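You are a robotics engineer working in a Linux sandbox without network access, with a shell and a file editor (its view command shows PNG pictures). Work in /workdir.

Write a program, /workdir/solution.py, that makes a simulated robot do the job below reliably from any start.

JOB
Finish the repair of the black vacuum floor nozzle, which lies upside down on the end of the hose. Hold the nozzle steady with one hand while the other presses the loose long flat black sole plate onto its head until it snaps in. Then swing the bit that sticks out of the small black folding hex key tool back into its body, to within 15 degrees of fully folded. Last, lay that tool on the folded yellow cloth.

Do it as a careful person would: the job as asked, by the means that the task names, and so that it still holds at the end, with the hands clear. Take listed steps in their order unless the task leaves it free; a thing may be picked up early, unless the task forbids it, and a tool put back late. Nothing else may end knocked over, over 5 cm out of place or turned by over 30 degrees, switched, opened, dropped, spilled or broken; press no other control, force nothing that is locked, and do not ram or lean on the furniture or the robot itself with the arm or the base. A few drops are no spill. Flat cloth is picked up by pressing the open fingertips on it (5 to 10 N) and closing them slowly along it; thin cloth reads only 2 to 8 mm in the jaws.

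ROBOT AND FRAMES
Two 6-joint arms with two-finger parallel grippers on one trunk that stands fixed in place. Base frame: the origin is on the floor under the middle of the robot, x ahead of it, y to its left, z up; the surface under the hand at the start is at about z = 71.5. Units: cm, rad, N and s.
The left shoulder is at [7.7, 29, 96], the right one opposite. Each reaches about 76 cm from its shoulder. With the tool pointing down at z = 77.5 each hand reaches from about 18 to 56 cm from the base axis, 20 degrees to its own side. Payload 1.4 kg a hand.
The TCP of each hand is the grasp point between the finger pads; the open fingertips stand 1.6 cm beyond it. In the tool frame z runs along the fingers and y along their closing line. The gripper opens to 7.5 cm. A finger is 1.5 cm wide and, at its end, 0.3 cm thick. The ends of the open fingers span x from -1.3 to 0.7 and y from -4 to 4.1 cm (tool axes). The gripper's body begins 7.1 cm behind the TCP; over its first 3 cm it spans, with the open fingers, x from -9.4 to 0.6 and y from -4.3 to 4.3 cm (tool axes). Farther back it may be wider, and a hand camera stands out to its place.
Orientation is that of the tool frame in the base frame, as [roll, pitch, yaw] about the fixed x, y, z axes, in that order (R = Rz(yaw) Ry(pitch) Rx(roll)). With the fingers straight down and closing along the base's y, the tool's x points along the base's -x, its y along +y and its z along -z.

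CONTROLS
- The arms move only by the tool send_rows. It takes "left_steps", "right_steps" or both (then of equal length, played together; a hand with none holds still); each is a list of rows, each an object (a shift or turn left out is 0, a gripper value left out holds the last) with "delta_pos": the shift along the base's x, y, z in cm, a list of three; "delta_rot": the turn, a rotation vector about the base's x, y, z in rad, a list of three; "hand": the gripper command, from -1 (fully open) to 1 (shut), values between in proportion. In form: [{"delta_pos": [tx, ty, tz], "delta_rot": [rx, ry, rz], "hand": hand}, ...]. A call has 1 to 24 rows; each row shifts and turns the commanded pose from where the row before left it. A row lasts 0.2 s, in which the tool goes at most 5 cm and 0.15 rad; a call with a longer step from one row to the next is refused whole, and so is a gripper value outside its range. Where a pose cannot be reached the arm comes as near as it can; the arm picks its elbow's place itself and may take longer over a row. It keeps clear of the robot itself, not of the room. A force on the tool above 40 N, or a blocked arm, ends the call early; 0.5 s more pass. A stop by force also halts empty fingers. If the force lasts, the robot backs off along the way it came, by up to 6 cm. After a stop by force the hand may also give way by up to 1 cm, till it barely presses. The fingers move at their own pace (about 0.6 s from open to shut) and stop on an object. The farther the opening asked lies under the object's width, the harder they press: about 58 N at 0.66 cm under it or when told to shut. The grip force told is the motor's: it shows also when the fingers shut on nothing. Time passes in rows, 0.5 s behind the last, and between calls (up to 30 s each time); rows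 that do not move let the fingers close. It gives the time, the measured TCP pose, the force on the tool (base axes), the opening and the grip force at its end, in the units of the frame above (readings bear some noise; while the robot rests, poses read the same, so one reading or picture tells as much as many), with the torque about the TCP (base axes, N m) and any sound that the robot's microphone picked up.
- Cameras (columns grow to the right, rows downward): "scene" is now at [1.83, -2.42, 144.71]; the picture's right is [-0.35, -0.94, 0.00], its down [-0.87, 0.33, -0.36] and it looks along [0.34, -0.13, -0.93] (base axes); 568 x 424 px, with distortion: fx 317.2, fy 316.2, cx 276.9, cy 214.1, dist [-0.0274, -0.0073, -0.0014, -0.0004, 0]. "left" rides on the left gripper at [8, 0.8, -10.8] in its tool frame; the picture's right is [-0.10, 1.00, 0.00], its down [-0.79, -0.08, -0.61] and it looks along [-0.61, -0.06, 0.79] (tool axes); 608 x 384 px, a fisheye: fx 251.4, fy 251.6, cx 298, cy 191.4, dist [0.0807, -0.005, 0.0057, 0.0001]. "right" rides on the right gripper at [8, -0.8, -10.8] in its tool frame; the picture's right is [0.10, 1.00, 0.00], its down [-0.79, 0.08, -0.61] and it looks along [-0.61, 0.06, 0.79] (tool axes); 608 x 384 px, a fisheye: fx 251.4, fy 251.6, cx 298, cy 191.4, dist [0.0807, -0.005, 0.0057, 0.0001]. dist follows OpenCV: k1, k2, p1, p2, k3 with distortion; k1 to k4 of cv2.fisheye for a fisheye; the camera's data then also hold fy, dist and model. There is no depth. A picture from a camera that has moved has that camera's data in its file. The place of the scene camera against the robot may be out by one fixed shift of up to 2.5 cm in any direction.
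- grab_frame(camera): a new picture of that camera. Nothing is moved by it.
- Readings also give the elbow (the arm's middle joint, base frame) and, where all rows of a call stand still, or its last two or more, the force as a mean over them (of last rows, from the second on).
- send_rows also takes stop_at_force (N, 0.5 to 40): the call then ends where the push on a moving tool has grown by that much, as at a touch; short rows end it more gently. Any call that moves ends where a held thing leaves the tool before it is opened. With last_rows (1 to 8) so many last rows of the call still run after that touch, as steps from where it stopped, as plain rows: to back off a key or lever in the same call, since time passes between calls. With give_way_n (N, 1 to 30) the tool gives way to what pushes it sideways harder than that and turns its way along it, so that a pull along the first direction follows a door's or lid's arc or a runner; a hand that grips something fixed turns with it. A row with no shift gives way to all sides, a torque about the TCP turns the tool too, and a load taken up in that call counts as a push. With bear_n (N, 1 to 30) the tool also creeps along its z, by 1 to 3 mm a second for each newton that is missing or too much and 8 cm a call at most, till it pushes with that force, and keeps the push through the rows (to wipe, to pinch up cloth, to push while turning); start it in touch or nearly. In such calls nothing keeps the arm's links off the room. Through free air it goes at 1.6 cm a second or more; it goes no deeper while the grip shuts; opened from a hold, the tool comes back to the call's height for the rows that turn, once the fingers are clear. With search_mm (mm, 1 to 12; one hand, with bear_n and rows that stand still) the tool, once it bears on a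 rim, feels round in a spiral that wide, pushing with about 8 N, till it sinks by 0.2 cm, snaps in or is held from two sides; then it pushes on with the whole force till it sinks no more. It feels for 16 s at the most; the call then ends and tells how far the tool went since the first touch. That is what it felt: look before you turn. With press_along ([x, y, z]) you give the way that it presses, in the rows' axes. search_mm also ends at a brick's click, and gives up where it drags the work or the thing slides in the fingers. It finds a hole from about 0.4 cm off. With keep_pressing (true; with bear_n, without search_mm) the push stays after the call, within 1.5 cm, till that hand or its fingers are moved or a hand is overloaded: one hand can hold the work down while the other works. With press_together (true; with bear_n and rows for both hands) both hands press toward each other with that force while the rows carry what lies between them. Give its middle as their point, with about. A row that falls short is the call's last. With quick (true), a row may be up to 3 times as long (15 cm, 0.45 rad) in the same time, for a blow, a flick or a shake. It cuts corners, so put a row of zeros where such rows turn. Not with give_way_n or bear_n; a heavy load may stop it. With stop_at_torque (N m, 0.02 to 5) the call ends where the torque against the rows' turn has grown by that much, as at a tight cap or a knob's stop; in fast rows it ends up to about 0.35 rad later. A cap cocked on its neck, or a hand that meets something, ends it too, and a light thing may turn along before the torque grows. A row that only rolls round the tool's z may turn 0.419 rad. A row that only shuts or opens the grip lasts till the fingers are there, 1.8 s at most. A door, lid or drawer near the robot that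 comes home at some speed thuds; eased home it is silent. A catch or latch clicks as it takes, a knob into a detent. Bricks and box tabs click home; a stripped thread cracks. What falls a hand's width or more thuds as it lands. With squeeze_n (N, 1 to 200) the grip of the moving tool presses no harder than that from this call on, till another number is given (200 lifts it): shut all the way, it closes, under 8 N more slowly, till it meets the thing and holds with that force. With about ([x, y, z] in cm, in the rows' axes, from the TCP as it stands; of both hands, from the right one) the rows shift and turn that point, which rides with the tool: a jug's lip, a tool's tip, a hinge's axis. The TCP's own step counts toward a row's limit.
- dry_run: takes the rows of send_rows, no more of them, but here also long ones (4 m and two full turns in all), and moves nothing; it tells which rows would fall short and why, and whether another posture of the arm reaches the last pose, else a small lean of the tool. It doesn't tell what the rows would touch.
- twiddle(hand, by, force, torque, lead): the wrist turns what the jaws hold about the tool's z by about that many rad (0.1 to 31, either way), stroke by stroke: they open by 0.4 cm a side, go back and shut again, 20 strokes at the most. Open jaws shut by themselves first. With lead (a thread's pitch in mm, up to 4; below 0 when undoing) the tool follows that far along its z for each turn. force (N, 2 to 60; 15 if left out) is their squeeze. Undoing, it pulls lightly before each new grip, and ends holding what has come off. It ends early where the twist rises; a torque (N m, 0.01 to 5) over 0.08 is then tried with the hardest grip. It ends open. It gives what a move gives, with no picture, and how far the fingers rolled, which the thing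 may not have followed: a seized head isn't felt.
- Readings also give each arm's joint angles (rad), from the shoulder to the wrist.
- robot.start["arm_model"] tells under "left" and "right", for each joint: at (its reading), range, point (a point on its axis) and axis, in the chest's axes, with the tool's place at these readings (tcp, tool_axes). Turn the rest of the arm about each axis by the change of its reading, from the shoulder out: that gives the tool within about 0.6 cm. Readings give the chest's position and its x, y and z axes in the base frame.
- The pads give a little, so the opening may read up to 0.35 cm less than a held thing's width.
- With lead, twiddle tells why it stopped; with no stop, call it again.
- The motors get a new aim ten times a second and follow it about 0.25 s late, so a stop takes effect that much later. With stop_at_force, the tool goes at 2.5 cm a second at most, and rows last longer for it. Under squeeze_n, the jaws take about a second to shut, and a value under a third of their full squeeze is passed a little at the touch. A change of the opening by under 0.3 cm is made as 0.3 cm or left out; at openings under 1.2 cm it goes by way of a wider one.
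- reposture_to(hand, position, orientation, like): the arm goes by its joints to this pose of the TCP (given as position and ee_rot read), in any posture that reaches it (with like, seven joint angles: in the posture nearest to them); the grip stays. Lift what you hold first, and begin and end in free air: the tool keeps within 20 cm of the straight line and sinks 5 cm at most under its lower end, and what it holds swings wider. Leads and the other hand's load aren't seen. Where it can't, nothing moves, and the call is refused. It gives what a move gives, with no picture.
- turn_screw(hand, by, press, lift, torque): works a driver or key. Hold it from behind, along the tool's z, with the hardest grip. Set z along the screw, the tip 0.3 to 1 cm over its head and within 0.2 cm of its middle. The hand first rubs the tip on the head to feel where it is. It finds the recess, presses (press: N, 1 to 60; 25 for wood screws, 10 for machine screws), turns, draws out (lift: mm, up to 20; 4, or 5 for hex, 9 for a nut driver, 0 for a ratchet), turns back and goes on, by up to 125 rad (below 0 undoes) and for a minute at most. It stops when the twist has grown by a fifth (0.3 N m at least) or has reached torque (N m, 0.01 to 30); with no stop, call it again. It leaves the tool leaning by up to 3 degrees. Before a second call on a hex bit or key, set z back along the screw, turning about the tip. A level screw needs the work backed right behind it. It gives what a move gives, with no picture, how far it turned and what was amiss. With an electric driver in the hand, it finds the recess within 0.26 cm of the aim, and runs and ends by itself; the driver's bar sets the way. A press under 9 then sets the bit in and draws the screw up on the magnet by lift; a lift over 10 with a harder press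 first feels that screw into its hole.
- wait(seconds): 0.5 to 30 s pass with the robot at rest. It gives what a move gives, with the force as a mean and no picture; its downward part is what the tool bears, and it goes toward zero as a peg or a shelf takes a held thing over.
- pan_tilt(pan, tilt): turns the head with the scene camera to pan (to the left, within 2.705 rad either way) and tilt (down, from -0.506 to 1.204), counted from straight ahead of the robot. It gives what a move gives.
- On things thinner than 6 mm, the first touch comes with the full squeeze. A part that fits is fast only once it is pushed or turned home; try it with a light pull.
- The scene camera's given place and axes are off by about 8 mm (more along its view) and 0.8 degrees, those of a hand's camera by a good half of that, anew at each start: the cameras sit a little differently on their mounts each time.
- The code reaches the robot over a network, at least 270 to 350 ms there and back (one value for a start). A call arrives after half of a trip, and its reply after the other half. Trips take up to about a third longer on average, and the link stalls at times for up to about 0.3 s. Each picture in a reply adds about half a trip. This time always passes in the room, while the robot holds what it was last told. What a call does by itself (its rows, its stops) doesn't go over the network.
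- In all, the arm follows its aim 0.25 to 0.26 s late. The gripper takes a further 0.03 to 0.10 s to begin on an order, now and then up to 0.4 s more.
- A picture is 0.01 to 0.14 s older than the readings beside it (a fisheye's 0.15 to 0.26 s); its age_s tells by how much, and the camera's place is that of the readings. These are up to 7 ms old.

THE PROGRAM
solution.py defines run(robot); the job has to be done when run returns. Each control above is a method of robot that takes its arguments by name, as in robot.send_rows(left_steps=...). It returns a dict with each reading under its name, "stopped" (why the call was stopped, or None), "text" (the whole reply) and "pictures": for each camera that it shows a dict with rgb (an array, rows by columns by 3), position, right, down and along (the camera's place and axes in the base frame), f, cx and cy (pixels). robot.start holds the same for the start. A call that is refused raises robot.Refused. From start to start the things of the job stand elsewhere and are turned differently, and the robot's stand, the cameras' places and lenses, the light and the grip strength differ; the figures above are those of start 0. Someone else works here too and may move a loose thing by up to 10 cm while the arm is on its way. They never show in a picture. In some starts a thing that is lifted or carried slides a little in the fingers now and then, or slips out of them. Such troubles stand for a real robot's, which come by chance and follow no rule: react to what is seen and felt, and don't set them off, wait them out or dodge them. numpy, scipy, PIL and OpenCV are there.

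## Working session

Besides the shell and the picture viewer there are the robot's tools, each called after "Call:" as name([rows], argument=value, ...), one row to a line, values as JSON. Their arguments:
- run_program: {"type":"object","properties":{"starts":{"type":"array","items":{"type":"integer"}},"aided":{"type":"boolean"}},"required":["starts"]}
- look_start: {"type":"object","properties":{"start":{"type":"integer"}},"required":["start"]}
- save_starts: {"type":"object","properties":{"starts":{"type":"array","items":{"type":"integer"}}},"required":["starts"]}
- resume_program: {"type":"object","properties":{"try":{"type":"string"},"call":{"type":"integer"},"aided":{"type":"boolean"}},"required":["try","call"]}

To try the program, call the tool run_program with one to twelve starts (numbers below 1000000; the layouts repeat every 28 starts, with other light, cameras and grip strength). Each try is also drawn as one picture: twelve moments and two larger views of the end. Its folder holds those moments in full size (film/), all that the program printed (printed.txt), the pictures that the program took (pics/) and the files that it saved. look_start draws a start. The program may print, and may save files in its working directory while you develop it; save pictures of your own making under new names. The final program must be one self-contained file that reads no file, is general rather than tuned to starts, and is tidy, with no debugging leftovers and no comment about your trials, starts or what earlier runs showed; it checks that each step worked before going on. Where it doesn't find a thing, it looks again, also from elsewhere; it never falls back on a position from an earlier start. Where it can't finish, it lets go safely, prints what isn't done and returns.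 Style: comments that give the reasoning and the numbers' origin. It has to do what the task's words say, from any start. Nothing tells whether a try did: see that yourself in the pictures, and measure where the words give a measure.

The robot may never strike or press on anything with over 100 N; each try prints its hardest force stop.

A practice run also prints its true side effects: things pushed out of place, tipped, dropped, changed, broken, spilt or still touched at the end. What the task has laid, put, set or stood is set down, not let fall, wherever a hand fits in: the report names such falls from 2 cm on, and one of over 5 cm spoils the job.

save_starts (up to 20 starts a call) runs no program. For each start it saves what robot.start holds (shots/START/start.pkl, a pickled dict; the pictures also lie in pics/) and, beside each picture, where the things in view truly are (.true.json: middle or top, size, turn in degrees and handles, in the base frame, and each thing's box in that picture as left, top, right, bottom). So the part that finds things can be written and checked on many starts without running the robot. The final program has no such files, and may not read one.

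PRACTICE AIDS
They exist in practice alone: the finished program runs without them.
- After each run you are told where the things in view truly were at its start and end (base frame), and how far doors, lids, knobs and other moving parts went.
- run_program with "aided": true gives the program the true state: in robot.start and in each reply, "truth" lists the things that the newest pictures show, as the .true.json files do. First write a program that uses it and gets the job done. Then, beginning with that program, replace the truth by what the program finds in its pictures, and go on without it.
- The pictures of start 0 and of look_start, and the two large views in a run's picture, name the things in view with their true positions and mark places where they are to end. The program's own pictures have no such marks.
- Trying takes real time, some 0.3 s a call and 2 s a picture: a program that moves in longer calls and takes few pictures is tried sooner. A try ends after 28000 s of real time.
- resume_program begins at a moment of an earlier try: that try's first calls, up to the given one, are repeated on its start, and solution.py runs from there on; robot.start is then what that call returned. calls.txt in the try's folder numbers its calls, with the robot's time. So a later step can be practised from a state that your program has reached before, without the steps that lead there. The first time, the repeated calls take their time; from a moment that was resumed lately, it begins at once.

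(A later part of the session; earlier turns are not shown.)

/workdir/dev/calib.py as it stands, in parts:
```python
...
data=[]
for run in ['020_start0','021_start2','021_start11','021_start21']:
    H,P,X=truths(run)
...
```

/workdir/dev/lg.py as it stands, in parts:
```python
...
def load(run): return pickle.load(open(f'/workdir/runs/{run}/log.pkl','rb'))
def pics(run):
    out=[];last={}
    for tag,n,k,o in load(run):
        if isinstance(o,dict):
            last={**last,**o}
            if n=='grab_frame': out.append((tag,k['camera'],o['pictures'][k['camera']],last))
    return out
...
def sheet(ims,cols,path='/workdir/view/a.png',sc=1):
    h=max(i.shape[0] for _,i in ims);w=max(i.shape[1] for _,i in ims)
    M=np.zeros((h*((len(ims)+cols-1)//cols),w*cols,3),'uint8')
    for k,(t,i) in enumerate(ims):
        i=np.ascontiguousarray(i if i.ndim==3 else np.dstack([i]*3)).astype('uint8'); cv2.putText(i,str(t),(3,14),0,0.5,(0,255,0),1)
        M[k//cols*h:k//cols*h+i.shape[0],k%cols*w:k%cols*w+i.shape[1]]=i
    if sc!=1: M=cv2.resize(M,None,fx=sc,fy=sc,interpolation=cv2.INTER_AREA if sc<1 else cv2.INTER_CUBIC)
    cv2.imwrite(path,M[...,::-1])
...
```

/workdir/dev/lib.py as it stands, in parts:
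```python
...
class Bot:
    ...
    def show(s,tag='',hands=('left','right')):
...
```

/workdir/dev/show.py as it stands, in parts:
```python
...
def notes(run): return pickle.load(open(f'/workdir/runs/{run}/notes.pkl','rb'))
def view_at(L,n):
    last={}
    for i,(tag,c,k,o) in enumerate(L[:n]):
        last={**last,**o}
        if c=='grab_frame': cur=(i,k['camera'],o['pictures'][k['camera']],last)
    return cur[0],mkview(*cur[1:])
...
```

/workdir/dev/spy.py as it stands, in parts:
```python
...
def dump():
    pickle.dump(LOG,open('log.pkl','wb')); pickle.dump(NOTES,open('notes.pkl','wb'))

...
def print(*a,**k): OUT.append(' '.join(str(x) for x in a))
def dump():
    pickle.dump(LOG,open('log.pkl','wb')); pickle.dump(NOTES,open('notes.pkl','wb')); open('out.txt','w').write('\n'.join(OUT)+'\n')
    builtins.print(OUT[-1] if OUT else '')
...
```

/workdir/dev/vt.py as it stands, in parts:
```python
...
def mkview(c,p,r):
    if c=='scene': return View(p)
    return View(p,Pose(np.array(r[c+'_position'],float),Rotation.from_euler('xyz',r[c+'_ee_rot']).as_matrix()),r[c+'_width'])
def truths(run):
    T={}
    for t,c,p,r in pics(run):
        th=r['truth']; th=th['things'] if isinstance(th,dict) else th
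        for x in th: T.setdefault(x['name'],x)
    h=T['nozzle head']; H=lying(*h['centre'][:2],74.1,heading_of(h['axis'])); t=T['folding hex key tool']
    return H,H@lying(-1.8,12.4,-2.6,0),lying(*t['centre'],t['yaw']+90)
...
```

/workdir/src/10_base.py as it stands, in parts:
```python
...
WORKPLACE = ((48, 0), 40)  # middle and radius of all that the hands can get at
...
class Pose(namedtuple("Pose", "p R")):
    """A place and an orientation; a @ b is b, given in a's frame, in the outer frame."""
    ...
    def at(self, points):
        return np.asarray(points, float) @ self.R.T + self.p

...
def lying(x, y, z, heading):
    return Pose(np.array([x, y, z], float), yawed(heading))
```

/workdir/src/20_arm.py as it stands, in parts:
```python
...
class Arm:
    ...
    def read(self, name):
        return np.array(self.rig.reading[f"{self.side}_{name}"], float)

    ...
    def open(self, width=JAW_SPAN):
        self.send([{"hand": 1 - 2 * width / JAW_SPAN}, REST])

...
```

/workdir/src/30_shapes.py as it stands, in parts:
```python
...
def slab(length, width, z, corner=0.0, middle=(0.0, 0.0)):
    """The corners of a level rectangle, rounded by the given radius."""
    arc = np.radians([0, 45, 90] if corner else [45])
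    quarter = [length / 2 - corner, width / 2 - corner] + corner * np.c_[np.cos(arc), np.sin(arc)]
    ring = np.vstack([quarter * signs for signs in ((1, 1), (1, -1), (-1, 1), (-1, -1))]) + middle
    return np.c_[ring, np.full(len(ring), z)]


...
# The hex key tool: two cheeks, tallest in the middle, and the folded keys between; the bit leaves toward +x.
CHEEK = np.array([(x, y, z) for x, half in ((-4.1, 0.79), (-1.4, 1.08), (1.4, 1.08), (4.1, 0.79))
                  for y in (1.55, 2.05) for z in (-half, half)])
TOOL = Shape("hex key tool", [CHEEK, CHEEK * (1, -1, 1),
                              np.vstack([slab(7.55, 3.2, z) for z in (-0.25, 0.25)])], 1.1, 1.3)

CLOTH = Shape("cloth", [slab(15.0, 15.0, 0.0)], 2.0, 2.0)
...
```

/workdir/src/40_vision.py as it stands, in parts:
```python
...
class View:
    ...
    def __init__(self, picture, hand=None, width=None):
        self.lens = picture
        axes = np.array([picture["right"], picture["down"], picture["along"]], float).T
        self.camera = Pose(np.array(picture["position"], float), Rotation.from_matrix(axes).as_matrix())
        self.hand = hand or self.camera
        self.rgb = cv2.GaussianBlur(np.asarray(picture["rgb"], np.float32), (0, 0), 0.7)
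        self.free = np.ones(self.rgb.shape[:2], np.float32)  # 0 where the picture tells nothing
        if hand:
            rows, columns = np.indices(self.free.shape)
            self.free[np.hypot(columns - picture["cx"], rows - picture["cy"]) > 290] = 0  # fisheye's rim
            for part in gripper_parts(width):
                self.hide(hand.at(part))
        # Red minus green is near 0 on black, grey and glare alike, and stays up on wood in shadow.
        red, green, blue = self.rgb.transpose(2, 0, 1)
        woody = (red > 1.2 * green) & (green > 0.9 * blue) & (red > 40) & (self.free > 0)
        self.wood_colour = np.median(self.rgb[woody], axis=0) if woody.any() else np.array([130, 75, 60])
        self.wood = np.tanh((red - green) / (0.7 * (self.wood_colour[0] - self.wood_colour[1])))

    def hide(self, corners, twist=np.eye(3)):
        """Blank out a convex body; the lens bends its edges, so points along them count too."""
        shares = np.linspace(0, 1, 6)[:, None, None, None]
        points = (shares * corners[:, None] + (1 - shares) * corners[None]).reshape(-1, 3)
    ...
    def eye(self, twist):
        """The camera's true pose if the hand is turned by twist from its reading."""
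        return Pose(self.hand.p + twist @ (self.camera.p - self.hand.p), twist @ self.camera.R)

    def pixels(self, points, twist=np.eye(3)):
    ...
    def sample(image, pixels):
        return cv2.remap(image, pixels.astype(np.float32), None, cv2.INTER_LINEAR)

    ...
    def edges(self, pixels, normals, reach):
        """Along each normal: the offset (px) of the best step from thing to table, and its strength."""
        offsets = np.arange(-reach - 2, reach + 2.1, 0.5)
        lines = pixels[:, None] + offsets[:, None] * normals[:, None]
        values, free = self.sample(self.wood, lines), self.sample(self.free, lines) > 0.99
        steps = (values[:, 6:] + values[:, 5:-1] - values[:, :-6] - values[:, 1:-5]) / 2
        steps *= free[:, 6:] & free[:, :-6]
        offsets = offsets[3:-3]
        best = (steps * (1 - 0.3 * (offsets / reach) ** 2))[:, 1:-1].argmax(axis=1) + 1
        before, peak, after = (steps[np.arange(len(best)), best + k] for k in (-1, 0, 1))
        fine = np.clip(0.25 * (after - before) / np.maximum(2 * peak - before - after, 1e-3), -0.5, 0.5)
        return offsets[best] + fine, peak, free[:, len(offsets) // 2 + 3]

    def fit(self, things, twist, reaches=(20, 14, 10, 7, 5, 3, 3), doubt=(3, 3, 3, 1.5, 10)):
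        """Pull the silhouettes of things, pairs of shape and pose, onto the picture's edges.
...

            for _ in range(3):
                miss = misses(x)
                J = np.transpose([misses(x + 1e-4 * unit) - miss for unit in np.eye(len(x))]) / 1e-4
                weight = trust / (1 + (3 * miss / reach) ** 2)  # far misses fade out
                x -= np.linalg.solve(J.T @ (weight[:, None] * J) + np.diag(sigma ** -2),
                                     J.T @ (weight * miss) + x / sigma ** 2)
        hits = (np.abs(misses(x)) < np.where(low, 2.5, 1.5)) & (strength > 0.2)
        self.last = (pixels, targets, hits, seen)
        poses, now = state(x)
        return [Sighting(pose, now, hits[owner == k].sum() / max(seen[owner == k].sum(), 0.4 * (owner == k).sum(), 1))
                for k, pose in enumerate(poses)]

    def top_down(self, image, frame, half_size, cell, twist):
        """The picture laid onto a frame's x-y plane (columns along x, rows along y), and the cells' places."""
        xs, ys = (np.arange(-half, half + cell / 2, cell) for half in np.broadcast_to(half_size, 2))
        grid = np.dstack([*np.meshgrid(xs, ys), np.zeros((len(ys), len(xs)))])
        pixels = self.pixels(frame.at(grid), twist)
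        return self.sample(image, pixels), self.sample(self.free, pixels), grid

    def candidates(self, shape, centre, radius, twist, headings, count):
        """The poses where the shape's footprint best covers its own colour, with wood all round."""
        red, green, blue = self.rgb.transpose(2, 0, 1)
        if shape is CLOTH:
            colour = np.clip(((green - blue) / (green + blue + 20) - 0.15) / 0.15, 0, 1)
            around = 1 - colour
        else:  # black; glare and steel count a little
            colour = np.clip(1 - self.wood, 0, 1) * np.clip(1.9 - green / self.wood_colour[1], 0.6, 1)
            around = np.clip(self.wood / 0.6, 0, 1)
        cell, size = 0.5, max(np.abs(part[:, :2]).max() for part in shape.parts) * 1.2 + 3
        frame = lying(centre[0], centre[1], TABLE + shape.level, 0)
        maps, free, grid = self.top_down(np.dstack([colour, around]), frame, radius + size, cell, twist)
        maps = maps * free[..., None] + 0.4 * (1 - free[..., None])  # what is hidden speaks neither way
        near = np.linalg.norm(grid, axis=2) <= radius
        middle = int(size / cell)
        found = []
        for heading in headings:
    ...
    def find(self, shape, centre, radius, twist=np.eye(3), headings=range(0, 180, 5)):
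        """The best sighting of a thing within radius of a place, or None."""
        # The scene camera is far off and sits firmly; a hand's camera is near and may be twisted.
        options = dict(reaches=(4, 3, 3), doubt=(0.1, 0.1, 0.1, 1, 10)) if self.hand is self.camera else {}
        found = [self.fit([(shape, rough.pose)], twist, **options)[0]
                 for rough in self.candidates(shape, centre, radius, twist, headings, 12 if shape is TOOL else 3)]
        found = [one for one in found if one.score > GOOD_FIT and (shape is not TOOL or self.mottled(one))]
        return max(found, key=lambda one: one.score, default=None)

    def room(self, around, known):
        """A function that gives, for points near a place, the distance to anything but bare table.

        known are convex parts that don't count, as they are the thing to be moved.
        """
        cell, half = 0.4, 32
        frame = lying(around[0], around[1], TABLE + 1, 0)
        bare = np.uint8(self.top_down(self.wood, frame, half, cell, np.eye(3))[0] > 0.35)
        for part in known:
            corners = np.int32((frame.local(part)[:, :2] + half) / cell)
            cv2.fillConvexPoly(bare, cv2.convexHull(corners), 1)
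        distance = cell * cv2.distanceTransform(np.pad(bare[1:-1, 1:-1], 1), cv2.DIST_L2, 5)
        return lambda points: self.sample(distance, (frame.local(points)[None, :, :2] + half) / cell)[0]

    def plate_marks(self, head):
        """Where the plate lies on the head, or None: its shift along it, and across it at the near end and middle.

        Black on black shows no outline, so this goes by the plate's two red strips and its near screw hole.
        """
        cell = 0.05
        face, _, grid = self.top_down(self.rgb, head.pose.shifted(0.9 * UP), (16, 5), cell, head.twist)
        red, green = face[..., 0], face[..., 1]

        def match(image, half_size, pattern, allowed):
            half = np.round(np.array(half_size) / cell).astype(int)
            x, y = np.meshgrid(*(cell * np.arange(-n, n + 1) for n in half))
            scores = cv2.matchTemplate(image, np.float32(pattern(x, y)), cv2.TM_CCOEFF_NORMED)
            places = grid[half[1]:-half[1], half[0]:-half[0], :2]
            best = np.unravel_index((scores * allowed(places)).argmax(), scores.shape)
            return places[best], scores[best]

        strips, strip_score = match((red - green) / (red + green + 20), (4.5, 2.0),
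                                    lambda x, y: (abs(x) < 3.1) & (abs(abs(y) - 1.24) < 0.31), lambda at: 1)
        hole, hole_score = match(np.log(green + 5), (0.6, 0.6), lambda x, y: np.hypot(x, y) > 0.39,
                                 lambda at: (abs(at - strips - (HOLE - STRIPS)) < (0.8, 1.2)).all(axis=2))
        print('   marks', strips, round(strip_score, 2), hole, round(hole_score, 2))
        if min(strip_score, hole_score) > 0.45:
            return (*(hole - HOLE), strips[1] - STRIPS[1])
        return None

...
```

```bash
cd /workdir && cat src/70_tool.py dev/spy.py dev/r1.py dev/r2.py dev/show.py dev/lg.py dev/vt.py
```

```text
# ---------------------------------------------------------------- step 2: the bit

PIVOT, BIT = 3.3, 4.3  # the bit's hinge lies this far from the tool's middle; the bit's length
BRIDGE = 0.7  # height over the tool's middle of the flat back between its cheeks
TOOL_OPENING = 6.0  # 1 cm to spare on each side, yet narrow enough to fit in beside the nozzle
CARRY = 4.3  # the tool's underside then clears the nozzle's head, and a slip is no hard fall
GRIP_HEIGHT = 0.9  # of the TCP over the tool's middle: the fingertips stay 0.4 over the table
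FOLD_GRIP = Pose(np.array([-0.7, 0, GRIP_HEIGHT]), pointing(0, 30))  # from the tail, so that the hand can pitch far


def tool_grips():
    """Ways to take the tool by its cheeks, in its frame; the one for folding comes first."""
    return [FOLD_GRIP] + [Pose(GRIP_HEIGHT * UP, pointing(heading, tilt))
                          for tilt in (20, 30, 36) for heading in (0, 180)]


def grip_for(hand, tool, grips):
    return next((grip for grip in grips if hand.reaches(
        *(tool.hand(grip.p + height * UP, grip.R) for height in (CARRY + 1, 0)))), None)


def look_at_tool(rig, guess):
    """Sight the tool from above. Its x then points along the bit; gives whether a bit sticks out, too."""
    hand = rig.right
    outward = Sighting(lying(*guess, hand.outward(guess)), hand.twist, 0)
    hand.travel(stance(hand, outward, (-3, 0, 10), 0, (10, 20, 30, 40)))
    view = rig.look("right")
    tool = sight(hand, view, TOOL, outward.pose, 13, range(0, 180, 5))
    ends = [view.line_contrast(tool, (4.4 * end, 0, 0), (6.8 * end, 0, 0)) for end in (1, -1)]
    tool = facing(tool, tool.pose.heading + 180 * np.argmax(ends))
    note('tool', tool, 'T'); print('   bit', np.array(ends))
    return tool, max(ends) > 0.2  # steel on wood gives over 0.4, bare wood under 0.1


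def grasp_tool(rig, tool, grip):
    """Take the tool after a last look from just above; gives it as then seen."""
    hand = rig.right
    hand.open(TOOL_OPENING)
    hand.travel(tool.hand(grip.p + 4.5 * UP, grip.R))
    tool, = track(hand, rig.look("right"), [(TOOL, tool)])
    note('pregrasp', tool, 'T')
    hand.settle(tool.hand(grip.p + 2.2 * UP, grip.R), within=0.3)
    hand.settle(tool.hand(grip.p, grip.R), within=0.15)
    if abs(hand.shut(60) - 4.05) > 0.3:  # the tool is 4.1 wide
        raise Trouble(f"the jaws read {hand.width:.1f} cm on the hex key tool")
    return tool


def carry_tool(hand, place, grip):
    """Lift the held tool and bring it over a place."""
    hand.rise(CARRY + TABLE + TOOL.height + GRIP_HEIGHT - hand.pose.p[2])
    over = place.hand(grip.p, grip.R)
    hand.travel(over.shifted(UP * (hand.aim.p[2] - over.p[2])))


def set_down(hand, place, grip):
    """Lower the held tool till it bears lightly on what is under it, and let go."""
    hand.settle(place.hand(grip.p + 0.7 * UP, grip.R), within=0.25)
    touching = hand.aim.shifted(-0.7 * UP)
    hand.go(hand.pressing(3, touching), step=0.7)
    hand.open(TOOL_OPENING)
    hand.rise(4.5)


def fold_way(spot):
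    """Hand poses that fold the bit on the table and leave the tool lying flat at a spot.

    The bit swings in through the tool's underside. So the tool is stood nose down on the bit's
    tip, and is then led forward and down over that tip, which the table's friction holds.
    """
    tip = np.array([PIVOT - BIT * np.cos(np.radians(13)), 0, 0.15 - TOOL.height])
    way = []
    for bit, body in ((82, 80), (95, 80), (110, 78), (125, 74), (140, 67), (155, 57), (166, 45), (166, 22), (167, 0)):
        bit_axis, tool_axes = (turn([0, np.radians(slope), 0]) for slope in (bit, body))
        tool = Pose(tip - BIT * bit_axis[:, 0] - PIVOT * tool_axes[:, 0], tool_axes)
        way.append(spot.hand(*(tool @ FOLD_GRIP)))
    return way


def fold_spot(hand, tool, room):
    """The roomiest place near the tool where the hand can make that motion.

    Only across the line from the shoulder can the hand pitch so far, and only up to about 47 cm out.
    """
    steps = np.arange(-20, 20.5)
    places = tool.pose.p + np.array([(x, y, 0) for x in steps for y in steps])
    places = places[np.linalg.norm((places - hand.points[0])[:, :2], axis=1) < 48]
    merit = np.minimum(room(places), 8) - 0.05 * np.linalg.norm(places - tool.pose.p, axis=1)
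    for place in places[np.argsort(-merit)[:60:2]]:
        headings = sorted(hand.outward(place) + np.array([90, -90]), key=lambda h: abs(wrapped(h - tool.pose.heading)))
        for heading in headings:
            spot = tool._replace(pose=lying(*place, heading))
            way = fold_way(spot)
            if room([place])[0] > 4 and hand.reaches(way[-1].shifted(5 * UP), way[0].shifted(2 * UP), way[3], way[-1]):
                print('   spot', place, round(heading), room([place]), np.linalg.norm((place - hand.points[0])[:2]))
                return spot
    raise Trouble("there is no room on the table to fold the bit")


def touch_bridge(hand, tool, force):
    """Press the shut fingertips on the middle of the tool's back."""
    heading = hand.outward(tool.pose.p) - tool.pose.heading
    above = stance(hand, tool, (0, 0, BRIDGE + TIP + 2.5), heading, (10, 18, 26, 32, 38))
    hand.shut(60)
    hand.travel(above, rest=0)
    hand.settle(above.shifted(-1.8 * UP), within=0.2)
    touching = hand.aim.shifted(-0.7 * UP)
    hand.go(hand.pressing(force, touching), step=1.2, rest=2)
    print('   bridge', tool.pose.local(hand.pose.p), hand.read('force'))
    return touching


def draw_nearer(hand, tool, room):
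    """Drag a tool that lies crosswise too far out toward the shoulder, by the clearest way."""
    body = tool.pose.at([(x, 0, 0) for x in (-2.5, 0, 2.5, 5.5)])
    options = []
    for heading in hand.outward(tool.pose.p) + np.arange(135, 226, 15):
        for length in range(4, 17, 2):
            shift = length * yawed(heading)[:, 0]
            nearer = tool._replace(pose=tool.pose.shifted(shift * (length - 3) / length))  # 3 cm to spare
            if any(hand.solve(nearer.hand(*grip)) is not None for grip in tool_grips()[:5]):
                tightest = min(room(body + share * shift).min() for share in (0.4, 0.7, 1))
                options.append((min(tightest, 4) - 0.1 * length, shift.tolist()))
                break
    if not options:
        raise Trouble("the hex key tool is out of reach")
    shift = np.array(max(options)[1])
    print('   drag', shift, max(options)[0])
    touching = touch_bridge(hand, tool, 6).shifted(shift)
    hand.follow([hand.pressing(6, touching.shifted(-share * shift)) for share in (0.66, 0.33, 0)], step=0.8)
    hand.go(touching, rest=0)
    hand.rise(4)
    hand.open(TOOL_OPENING)
    return tool.pose.p + shift


def fold_on_table(hand, spot):
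    way = fold_way(spot)
    hand.travel(way[0].shifted(1.8 * UP), rest=0)
    hand.settle(way[0].shifted(0.7 * UP), within=0.2)
    lead = Pose(hand.aim.p - way[0].p - 0.7 * UP, hand.aim.R @ way[0].R.T)  # what sag and friction take up
    way = [Pose(pose.p + lead.p, lead.R @ pose.R) for pose in way]
    bit('start')
    hand.follow([hand.pressing(3, pose) for pose in way[:7]], step=0.8); bit('swept')
    hand.follow([hand.pressing(4, pose) for pose in way[7:]], step=0.8); bit('flat')
    flat = way[-1]
    hand.go(hand.pressing(12, flat), step=1); bit('press')
    print('   flat', spot.pose.local(hand.pose.p), hand.read('force'))
    axis = spot.pose.R[:, 0]
    hand.follow([hand.pressing(12, Pose(flat.p, turn(np.radians(lean) * axis) @ flat.R)) for lean in (7, -7, 0)], step=1)
    bit('rocked')
    hand.go(hand.pressing(2, flat), step=1.5)


def fold_bit(rig):
    hand = rig.right
    seen, scene = survey(rig, TOOL)
    tool, _ = look_at_tool(rig, seen.pose.p)
    scene_room = scene.room(seen.pose.p, [seen.pose.at(np.vstack([slab(11, 7, 0), tool_bit(seen, tool)]))])
    offset = tool.pose.p - seen.pose.p
    def room(points):
        return scene_room(np.array(points) - offset)
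    for _ in range(5):
        spot = fold_spot(hand, tool, room)
        grip = grip_for(hand, tool, tool_grips())
        if grip is None:
            place = draw_nearer(hand, tool, room)
        else:
            tool = grasp_tool(rig, tool, grip)
            spot = spot._replace(pose=lying(*spot.pose.p[:2], tool.pose.p[2], spot.pose.heading), twist=tool.twist)
            if grip is FOLD_GRIP:
                carry_tool(hand, spot, grip)
                fold_on_table(hand, spot)
                hand.open(TOOL_OPENING)
                hand.rise(4.5)
                bit('released')
                tool, out = look_at_tool(rig, spot.pose.p)
                touching = touch_bridge(hand, tool, 12)
                hand.go(touching, rest=0)
                hand.rise(4)
                bit('fingertip')
                return tool
            carry_tool(hand, spot, grip)
            set_down(hand, spot, grip)
            place = spot.pose.p
        tool, out = look_at_tool(rig, place)


def tool_bit(seen, tool):
    end = 1 if abs(wrapped(seen.pose.heading - tool.pose.heading)) < 90 else -1
    return slab(3, 3, 0, middle=(7.5 * end, 0))


# ================= development only
import pickle, time, inspect, traceback
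np.set_printoptions(precision=2, suppress=True, linewidth=200)
LOG=[]; TAG=['']; TRUTH={}; NOTES=[]
class Spy:
    def __init__(s,r):
        s._r=r; s.Refused=r.Refused; s.start=r.start; LOG.append(('start','start',{},r.start)); s.see(r.start)
    def see(s,o):
        t=o.get('truth')
        if isinstance(t,dict): t=t.get('things')
        for x in t or []: TRUTH[x['name']]=x
    def __getattr__(s,n):
        f=getattr(s._r,n)
        def g(**k):
            fr=[x.function for x in inspect.stack(0)[1:7] if x.function not in('call','look','send','follow','go','g')]
            o=f(**k); LOG.append((fr[0] if fr else '',n,k,o)); s.see(o); return o
        return g
def true_pose(k):
    x=TRUTH.get({'H':'nozzle head','P':'nozzle sole plate','T':'folding hex key tool'}[k])
    if not x: return None
    hd=heading_of(x['axis']) if k!='T' and 'axis' in x else x['yaw']+(90 if k=='T' else 79)
    return lying(*x['centre'][:2],x['centre'][2]+{'H':1.3,'P':-0.5,'T':0}[k],hd)
def note(tag,s,k):
    NOTES.append((len(LOG),tag,k,tuple(s.pose),s.twist,s.score))
    t=true_pose(k); e=''
    if t: e='err %s %.1f'%(t.local(s.pose.p),wrapped(s.pose.heading-t.heading,180))
    print(len(LOG)-1,tag,k,'%.2f'%s.score,s.pose.p,'%.1f'%s.pose.heading,'tw',np.degrees(Rotation.from_matrix(s.pose.R.T@s.twist@s.pose.R).as_rotvec()).round(1),e)
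def rel(tag):
    h,p=true_pose('H'),true_pose('P')
    if h and p: print(len(LOG)-1,tag,'TRUE plate in head',h.local(p.p),'%.1f'%wrapped(p.heading-h.heading,180))
def seat(head,hand,held):
    q=head.pose.inverse()@Pose(hand.pose.p,head.twist@hand.pose.R)@held.inverse()
    print('   est plate in head',q.p,np.degrees(Rotation.from_matrix(q.R).as_rotvec())); rel('  ')
def dump():
    pickle.dump(LOG,open('log.pkl','wb')); pickle.dump(NOTES,open('notes.pkl','wb'))

import builtins
OUT=[]
def print(*a,**k): OUT.append(' '.join(str(x) for x in a))
def dump():
    pickle.dump(LOG,open('log.pkl','wb')); pickle.dump(NOTES,open('notes.pkl','wb')); open('out.txt','w').write('\n'.join(OUT)+'\n')
    builtins.print(OUT[-1] if OUT else '')
def bit(tag):
    b=TRUTH.get('fold-out cross-head bit'); t=TRUTH.get('folding hex key tool')
    print(len(LOG)-1,tag,'TRUE bit',b and b['now'],t and (t['centre'],t['yaw'],t['tilt']))
def run(robot):
    rig=Rig(Spy(robot))
    try:
        park(rig.left); park(rig.right)
        fit_plate(rig)
    except Trouble as e: print('TROUBLE',e)
    except Exception: print(traceback.format_exc())
    dump()
def run(robot):
    rig=Rig(Spy(robot))
    try:
        park(rig.left); park(rig.right)
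        fold_bit(rig)
    except Trouble as e: print('TROUBLE',e)
    except Exception: print(traceback.format_exc())
    dump()
"""python3 dev/show.py RUN cols [tags]: pictures of notes with the noted pose drawn"""
exec(open('/workdir/dev/vt.py').read())
def notes(run): return pickle.load(open(f'/workdir/runs/{run}/notes.pkl','rb'))
def view_at(L,n):
    last={}
    for i,(tag,c,k,o) in enumerate(L[:n]):
        last={**last,**o}
        if c=='grab_frame': cur=(i,k['camera'],o['pictures'][k['camera']],last)
    return cur[0],mkview(*cur[1:])
SH={'H':NOZZLE,'P':PLATE,'T':TOOL}
def overlay(im,v,shape,pose,tw,sc=1,col=(0,255,0)):
    pts=v.outline([pose.at(q) for q in shape.parts],tw,0.4)[0]
    for a in v.pixels(pts,tw): cv2.circle(im,tuple(np.round((a+0.5)*sc-0.5).astype(int).tolist()),1 if sc>1 else 0,col,-1)
if __name__=='__main__':
    run=sys.argv[1]; L=load(run); ims={}
    for n,tag,k,pose,tw,sc in notes(run):
        if sys.argv[3:] and tag not in sys.argv[3:]: continue
        i,v=view_at(L,n)
        if i not in ims: ims[i]=(f'{i} {tag}',gam(v.lens['rgb'],0.65))
        overlay(ims[i][1],v,SH[k],Pose(*pose),tw)
    sheet(list(ims.values()),int(sys.argv[2]))
import pickle,sys,numpy as np,cv2,glob
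np.set_printoptions(precision=2, suppress=True, linewidth=200)
def load(run): return pickle.load(open(f'/workdir/runs/{run}/log.pkl','rb'))
def pics(run):
    out=[];last={}
    for tag,n,k,o in load(run):
        if isinstance(o,dict):
            last={**last,**o}
            if n=='grab_frame': out.append((tag,k['camera'],o['pictures'][k['camera']],last))
    return out
def tru(r,name):
    t=r.get('truth'); t=t['things'] if isinstance(t,dict) else t
    for x in t or []:
        if x['name']==name: return x
def gam(a,g=0.6): return (255*(np.asarray(a)/255.)**g).astype('uint8')
def sheet(ims,cols,path='/workdir/view/a.png',sc=1):
    h=max(i.shape[0] for _,i in ims);w=max(i.shape[1] for _,i in ims)
    M=np.zeros((h*((len(ims)+cols-1)//cols),w*cols,3),'uint8')
    for k,(t,i) in enumerate(ims):
        i=np.ascontiguousarray(i if i.ndim==3 else np.dstack([i]*3)).astype('uint8'); cv2.putText(i,str(t),(3,14),0,0.5,(0,255,0),1)
        M[k//cols*h:k//cols*h+i.shape[0],k%cols*w:k%cols*w+i.shape[1]]=i
    if sc!=1: M=cv2.resize(M,None,fx=sc,fy=sc,interpolation=cv2.INTER_AREA if sc<1 else cv2.INTER_CUBIC)
    cv2.imwrite(path,M[...,::-1])
if __name__=='__main__':
    P=pics(sys.argv[1]); sel=sys.argv[3:] 
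    sheet([(f'{i} {t}',gam(p['rgb'])) for i,(t,c,p,r) in enumerate(P) if not sel or t in sel or str(i) in sel],int(sys.argv[2]))
import sys; sys.path.insert(0,'/workdir/dev'); sys.path.insert(0,'/workdir')
from lg import *
import glob
exec(''.join(open(f).read() for f in sorted(glob.glob('/workdir/src/*.py'))))
def mkview(c,p,r):
    if c=='scene': return View(p)
    return View(p,Pose(np.array(r[c+'_position'],float),Rotation.from_euler('xyz',r[c+'_ee_rot']).as_matrix()),r[c+'_width'])
def truths(run):
    T={}
    for t,c,p,r in pics(run):
        th=r['truth']; th=th['things'] if isinstance(th,dict) else th
        for x in th: T.setdefault(x['name'],x)
    h=T['nozzle head']; H=lying(*h['centre'][:2],74.1,heading_of(h['axis'])); t=T['folding hex key tool']
    return H,H@lying(-1.8,12.4,-2.6,0),lying(*t['centre'],t['yaw']+90)
def canvas(v,g=0.7,sc=1):
    im=gam(v.lens['rgb'],g); im[v.free==0]=(im[v.free==0]*0.6+(0,0,70)).astype('uint8')
    return cv2.resize(im,None,fx=sc,fy=sc,interpolation=cv2.INTER_CUBIC)
def draw(im,v,sc=1):
    px,tg,hits,seen=v.last[:4]
    for a,h,s in zip(px,hits,seen):
        if s: cv2.circle(im,tuple(np.round((a+0.5)*sc-0.5).astype(int).tolist()),1 if sc>1 else 0,(0,255,0) if h else (255,0,255),-1)
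    return im
def deg(R): return np.degrees(Rotation.from_matrix(R).as_rotvec())
```

View /workdir/start0/pics/000_scene.png

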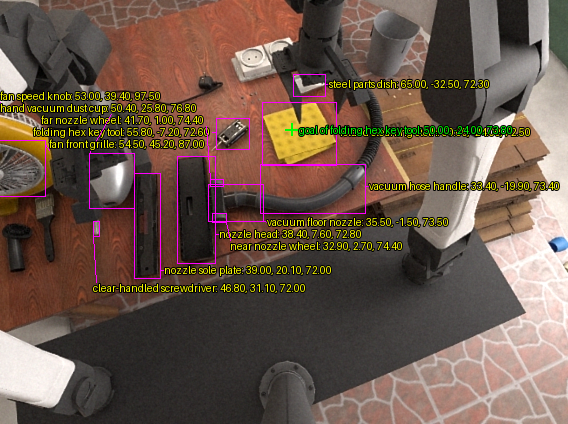

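```bash
cd /workdir && ls runs | tail -12; for r in runs/029*; do echo == $r; cat $r/out.txt; ls $r; done; cat shots/2/pics/*scene*.true.json | head -c 4000
```

```text
025_start2
025_start21
025_start8
026_start2
026_start8
027_start2
027_start21
028_start12
028_start21
028_start22
029_start11
029_start2
== runs/029_start11
7 tool T 0.76 [ 55.85 -15.26  71.21] 41.2 tw [ 0.9 -1.1 -0.1] err [ 1.35 -0.17 -1.39] 1.2
   bit [0.45 0.02]
   spot [ 50.85 -17.26  71.21] 106 [10.43] 46.619764297142844
12 pregrasp T 0.67 [ 55.51 -15.33  72.01] 40.3 tw [ 0.6 -1.6 -0. ] err [ 1.05 -0.01 -0.59] 0.3
31 start TRUE bit 179.1 ([51.1, -19.7, 79.7], 14.0, 80)
32 swept TRUE bit 71.4 ([50.4, -16.6, 75.9], 15.0, 45)
33 flat TRUE bit 14.4 ([50.7, -18.6, 72.7], 15.0, 2)
34 press TRUE bit 14.4 ([50.7, -18.6, 72.7], 15.0, 2)
   flat [-0.85  0.53  1.06] [-3.6  0.2  9.1]
35 rocked TRUE bit 13.3 ([50.7, -18.7, 72.7], 15.0, 2)
39 released TRUE bit 13.1 ([50.8, -18.7, 72.6], 15.0, 1)
42 tool T 0.77 [ 51.78 -18.14  71.78] 104.7 tw [-1.7 -0.9 -0.4] err [ 0.29 -1.09 -0.82] -0.3
   bit [-0.01 -0.03]
   bridge [ 0.08 -0.12  3.17] [-3.9 -1.3 20.4]
56 fingertip TRUE bit 13.0 ([50.8, -18.7, 72.6], 14.0, 1)
calls.txt
film
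film.png
log.pkl
notes.pkl
out.txt
pics
printed.txt
solution.py
== runs/029_start2
7 tool T 0.81 [ 62.24 -16.04  71.84] -79.7 tw [ 0.9  1.3 -0. ] err [-0.51  0.58 -0.76] 5.3
   bit [-0.06  0.77]
   spot [ 51.24 -19.04  71.84] -76 [14.06] 46.53933361164242
   drag [-7.   -3.87  0.  ] 3.2
   bridge [-0.11 -0.04  2.96] [-2.6 -1.3 10.1]
27 tool T 0.86 [ 55.69 -18.97  71.78] -77.5 tw [1.6 1.2 1.1] err [-0.37  0.64 -0.82] 6.5
   bit [0.02 0.91]
   spot [ 51.69 -21.97  71.78] -80 [17.08] 46.38646814394965
32 pregrasp T 0.78 [ 55.31 -18.88  71.97] -77.8 tw [0.7 2.3 1.1] err [-0.5   0.27 -0.63] 6.2
TROUBLE the right hand is held 0.9 cm off its goal
calls.txt
film
film.png
log.pkl
notes.pkl
out.txt
pics
printed.txt
solution.py
{"time_s": 0.0, "things": [{"name": "vacuum floor nozzle", "centre": [48.8, -1.5, 73.5], "size": [8.4, 4.5, 12.8], "yaw": 105.0, "tilt": 90, "foot_top_z": [71.3, 75.8], "box": [277, 193, 310, 230]}, {"name": "nozzle head", "centre": [57.2, 2.9, 72.8], "moves": "turns", "axis": [0.56, -0.83, 0.0], "pivot": [53.4, 0.4, 73.5], "now": 0.0, "shut_open": [-14.0, 14.0], "box": [244, 169, 318, 217]}, {"name": "folding hex key tool", "centre": [61.7, -16.6, 72.6], "size": [4.1, 8.2, 2.2], "yaw": -175.0, "tilt": 1, "foot_top_z": [71.4, 73.8], "box": [323, 179, 348, 191]}, {"name": "folded cleaning cloth", "centre": [43.1, -27.6, 72.5], "size": [16.1, 16.8, 2.0], "yaw": -135.0, "tilt": 0, "foot_top_z": [71.5, 73.5], "box": [340, 204, 406, 264]}, {"name": "vacuum hose handle", "centre": [34.3, -13.0, 73.4], "size": [15.5, 4.7, 26.7], "yaw": 105.0, "tilt": 90, "foot_top_z": [71.1, 75.8], "box": [300, 225, 367, 294]}, {"name": "steel parts dish", "centre": [47.7, -44.2, 72.3], "size": [8.5, 6.5, 1.6], "yaw": -131.0, "tilt": 0, "foot_top_z": [71.5, 73.1], "box": [405, 209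, 437, 236]}, {"name": "far nozzle wheel", "centre": [54.9, -4.0, 74.4], "moves": "turns", "axis": [0.56, -0.83, 0.0], "pivot": [54.9, -4.0, 74.4], "now": 0.0, "shut_open": [0.0, 360.0], "box": [298, 192, 305, 201]}, {"name": "near nozzle wheel", "centre": [49.9, 3.4, 74.4], "moves": "turns", "axis": [0.56, -0.83, 0.0], "pivot": [49.9, 3.4, 74.4], "now": 0.0, "shut_open": [0.0, 360.0], "box": [276, 203, 283, 212]}]}
```

```bash
cd /workdir && cat > /tmp/a.py <<'E'
exec(open('/workdir/dev/show.py').read().split("if __name__")[0])
ims=[]
for run in ['029_start11','029_start2']:
    L=load(run)
    for n,tag,k,pose,tw,sc in notes(run):
        i,v=view_at(L,n); P=Pose(*pose)
        s=v.fit([(TOOL,P)],tw)[0]
        c=v.pixels(s.pose.p,s.twist); S=4
        im=cv2.resize(gam(v.lens['rgb'],0.7),None,fx=S,fy=S,interpolation=cv2.INTER_CUBIC)
        px,tg,hits,seen=v.last
        for a,b,h in zip(px,tg,hits):
            cv2.circle(im,tuple(np.round((a+.5)*S-.5).astype(int).tolist()),1,(0,255,0),-1)
            cv2.circle(im,tuple(np.round((b+.5)*S-.5).astype(int).tolist()),1,(0,0,255),-1)
        x,y=(c*S).astype(int); im=np.pad(im,((300,300),(300,300),(0,0)))
        ims.append((f'{run} {tag} {s.pose.p[2]:.2f}',im[y+300-240:y+300+240,x+300-240:x+300+240]))
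sheet(ims,3)
E
python3 /tmp/a.py
```

```text
(no output)
```

View /workdir/view/a.png

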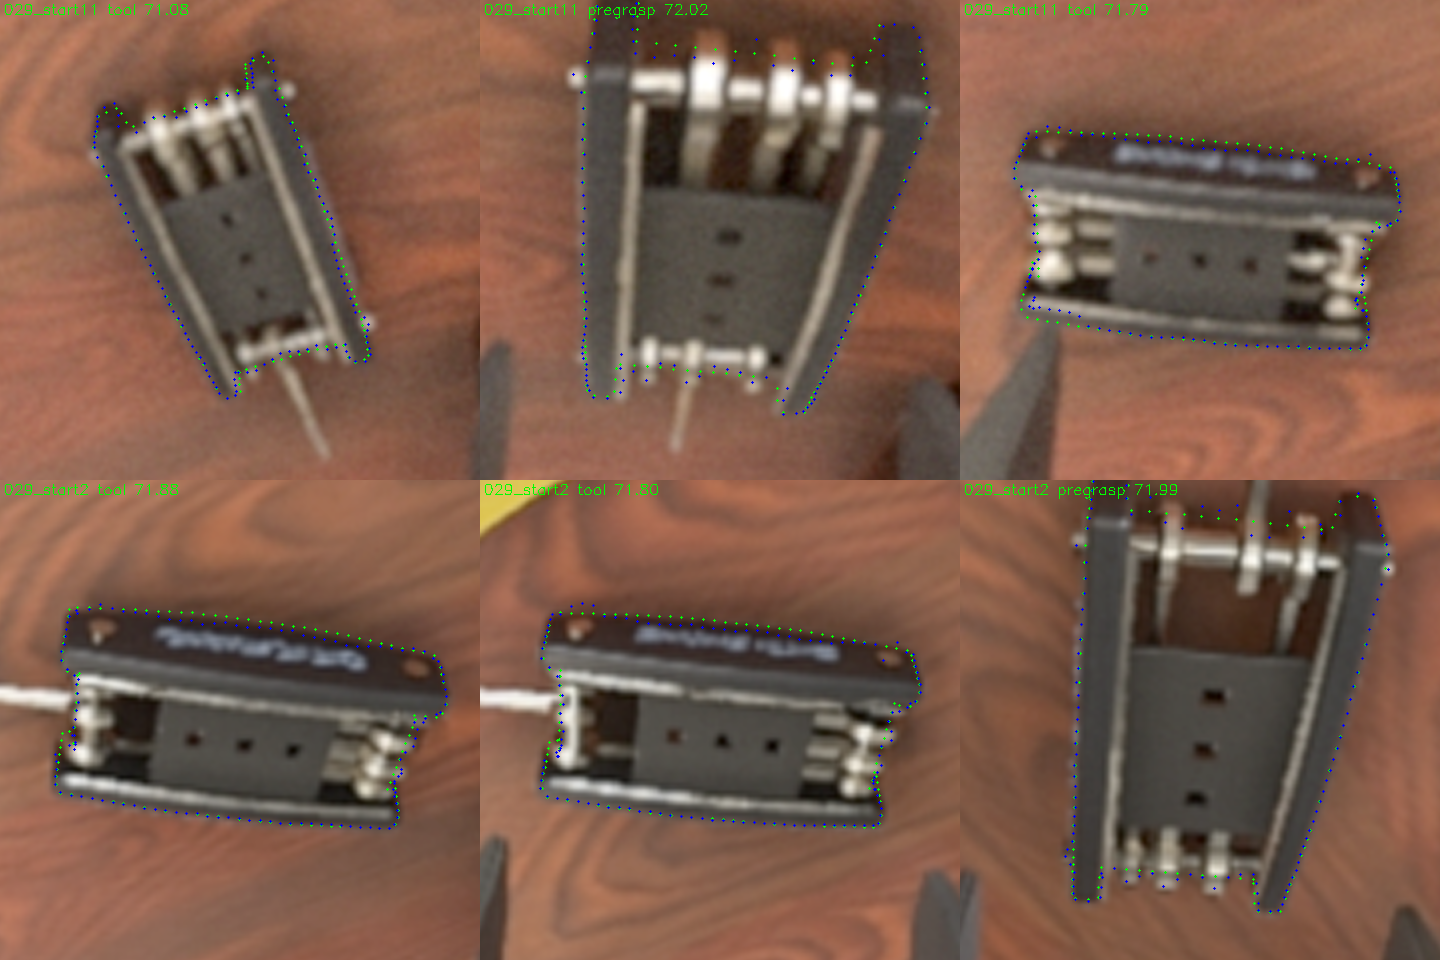

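```bash
cd /workdir && cat > /tmp/a.py <<'E'
exec(open('/workdir/dev/show.py').read().split("if __name__")[0])
def mk(w,l,h,inner=0.5):
    C=np.array([(x, y, z) for x, half in ((-l, 0.79*h/1.08), (-1.4, h), (1.4, h), (l, 0.79*h/1.08)) for y in (w-inner, w) for z in (-half, half)])
    return TOOL._replace(parts=[C,C*(1,-1,1),TOOL.parts[2]*(l/4.1,1,1)])
views=[]
for run in ['029_start11','029_start2']:
    L=load(run)
    for n,tag,k,pose,tw,sc in notes(run):
        i,v=view_at(L,n); views.append((run,tag,v,Pose(*pose),tw))
for run in ['020_start0','021_start2','021_start11','021_start21']:
    T=truths(run)[2]
    for t,c,p,r in pics(run):
        if t.startswith('tool'):
            v=mkview(c,p,r); s=v.find(TOOL,T.p,5)
            if s: views.append((run,t,v,s.pose,s.twist))
pickle.dump([(a,b,(v.lens,tuple(v.hand)),tuple(P),tw) for a,b,v,P,tw in views],open('/tmp/tv.pkl','wb'))
print([ (r[4:],t,round(v.camera.p[2]-72.6,1)) for r,t,v,P,tw in views])
for w,l,h in ((2.05,4.1,1.08),(1.97,4.1,1.08),(1.97,4.0,1.05),(1.97,3.95,1.04),(1.95,4.05,1.0),(1.93,4.1,1.0)):
    sh=mk(w,l,h); out=[];sc=[]
    for r,t,v,P,tw in views:
        s=v.fit([(sh,lying(*P.p[:2],72.6,P.heading))],np.eye(3),doubt=(3,3,3,5,10))[0]; out.append(s.pose.p[2]-72.6); sc.append(s.score)
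    print(w,l,h,np.array(out),'mean %.2f sd %.2f score %.3f'%(np.mean(out),np.std(out),np.mean(sc)))
E
python3 /tmp/a.py
```

```text
[('start11', 'tool', np.float64(19.2)), ('start11', 'pregrasp', np.float64(9.2)), ('start11', 'tool', np.float64(18.5)), ('start2', 'tool', np.float64(17.4)), ('start2', 'tool', np.float64(19.1)), ('start2', 'pregrasp', np.float64(12.7)), ('start0', 'tool9', np.float64(16.5)), ('start0', 'tool5', np.float64(10.8)), ('start2', 'tool9', np.float64(16.3)), ('start2', 'tool5', np.float64(11.1)), ('start11', 'tool9', np.float64(16.3)), ('start11', 'tool5', np.float64(11.0)), ('start21', 'tool9', np.float64(16.2)), ('start21', 'tool5', np.float64(10.8))]
2.05 4.1 1.08 [-1.63 -0.6  -0.92 -0.79 -0.91 -0.61 -0.    0.33 -0.72 -0.73 -1.46 -0.76 -1.05 -0.57] mean -0.74 sd 0.48 score 0.758
1.97 4.1 1.08 [-0.97 -0.29 -0.87 -0.74 -0.86 -0.21 -0.01  0.68 -0.7  -0.35 -1.15 -0.38 -0.54 -0.18] mean -0.47 sd 0.46 score 0.752
1.97 4.0 1.05 [-0.8  -0.25 -0.44 -0.35 -0.42 -0.14  0.39  0.72 -0.33 -0.32 -0.89 -0.34 -0.41 -0.16] mean -0.27 sd 0.40 score 0.758
1.97 3.95 1.04 [-0.87 -0.23 -0.22 -0.14 -0.18 -0.11  0.58  0.74 -0.11 -0.3  -0.83 -0.32 -0.35 -0.15] mean -0.18 sd 0.41 score 0.752
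1.95 4.05 1.0 [-0.64 -0.14 -0.57 -0.46 -0.56 -0.02  0.24  0.84 -0.44 -0.18 -0.87 -0.21 -0.23  0.  ] mean -0.23 sd 0.41 score 0.758
1.93 4.1 1.0 [-0.57 -0.07 -0.73 -0.63 -0.73  0.09  0.08  0.92 -0.6  -0.09 -1.19 -0.11 -0.15  0.11] mean -0.26 sd 0.50 score 0.728
```

```bash
cd /workdir && python3 - <<'E'
import re
def sub(path,a,b,n=1):
    s=open(path).read(); assert s.count(a)>=1,(path,a); open(path,'w').write(s.replace(a,b,n))
sub('src/30_shapes.py','''((-4.1, 0.79), (-1.4, 1.08), (1.4, 1.08), (4.1, 0.79))
                  for y in (1.55, 2.05)''','''((-4.02, 0.75), (-1.4, 1.02), (1.4, 1.02), (4.02, 0.75))
                  for y in (1.45, 1.95)''')
sub('src/30_shapes.py','slab(7.55, 3.2, z)','slab(7.4, 3.0, z)')
sub('src/40_vision.py','''        self.wood = np.tanh((red - green) / (0.7 * (self.wood_colour[0] - self.wood_colour[1])))
''','''        self.wood = np.tanh((red - green) / (0.7 * (self.wood_colour[0] - self.wood_colour[1])))
        self.yellow = np.clip(((green - blue) / (green + blue + 20) - 0.2) / 0.15, 0, 1)  # wood stays under 0.2
        self.ground = np.maximum(self.wood, self.yellow)  # what a part may lie on
''')
sub('src/40_vision.py','values, free = self.sample(self.wood, lines)','values, free = self.sample(self.ground, lines)')
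sub('src/40_vision.py','''        red, green, blue = self.rgb.transpose(2, 0, 1)
        if shape is CLOTH:
            colour = np.clip(((green - blue) / (green + blue + 20) - 0.15) / 0.15, 0, 1)
            around = 1 - colour
        else:  # black; glare and steel count a little
            colour = np.clip(1 - self.wood, 0, 1) * np.clip(1.9 - green / self.wood_colour[1], 0.6, 1)
            around = np.clip(self.wood / 0.6, 0, 1)
''','''        if shape is CLOTH:
            colour, around = self.yellow, 1 - self.yellow
        else:  # black; glare and steel count a little
            colour = np.clip(1 - self.ground, 0, 1) * np.clip(1.9 - self.rgb[..., 1] / self.wood_colour[1], 0.6, 1)
            around = np.clip(self.ground / 0.6, 0, 1)
''')
sub('src/40_vision.py','''        # The scene camera is far off and sits''','''        if shape is CLOTH:  # its colour is like nothing else, and its middle is wanted to a centimetre only
            return next((one for one in self.candidates(shape, centre, radius, twist, range(0, 90, 10), 1)
                         if one.score > 0.25), None)
        # The scene camera is far off and sits''')
sub('src/40_vision.py','''bare = np.uint8(self.top_down(self.wood, frame, half, cell, np.eye(3))[0] > 0.35)''','''bare = np.uint8(self.top_down(self.wood - self.yellow, frame, half, cell, np.eye(3))[0] > 0.3)''')
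sub('src/40_vision.py','''        self.last = (pixels, targets, hits, seen)''','''        self.last = (pixels, targets, hits, seen)  #D''')
sub('src/40_vision.py','''round(hole_score, 2))''','''round(hole_score, 2))  #D''')
E
cat > /tmp/a.py <<'E'
exec(open('/workdir/dev/show.py').read().split("if __name__")[0])
ims=[]
for run in ['029_start11','029_start2','026_start8','028_start21']:
    t,c,p,r=pics(run)[0]; v=mkview(c,p,r)
    fr=lying(50,-15,72.5,0)
    rgb=v.top_down(v.rgb,fr,32,0.2,np.eye(3))[0]
    ims.append((run,gam(np.clip(rgb,0,255),0.7)))
    room=v.room(fr.p,[])
    g=v.top_down(v.rgb,fr,32,0.2,np.eye(3))[2]
    d=np.vstack([room(fr.at(row)) for row in g])
    ims.append(('room',np.clip(d*25+60*(d>0),0,255)))
    ims.append(('yellow',255*v.top_down(v.yellow,fr,32,0.2,np.eye(3))[0]))
    cl=v.find(CLOTH,*WORKPLACE); print(run,cl.pose.p,cl.pose.heading,cl.score,tru(r,'folded cleaning cloth') and tru(r,'folded cleaning cloth')['centre'])
sheet(ims,6,sc=0.8)
E
python3 /tmp/a.py
```

```text
029_start11 [ 36.  -28.   73.5] 50.00000000000001 0.9424269 [36.1, -27.6, 72.5]
029_start2 [ 43.  -28.   73.5] 50.00000000000001 0.91817254 [43.1, -27.6, 72.5]
026_start8 [ 51.  -24.5  73.5] 0.0 0.80001926 [50.0, -24.0, 72.5]
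028_start21 [ 40.5 -29.5  73.5] 50.00000000000001 0.89823693 [39.6, -31.1, 72.5]
```

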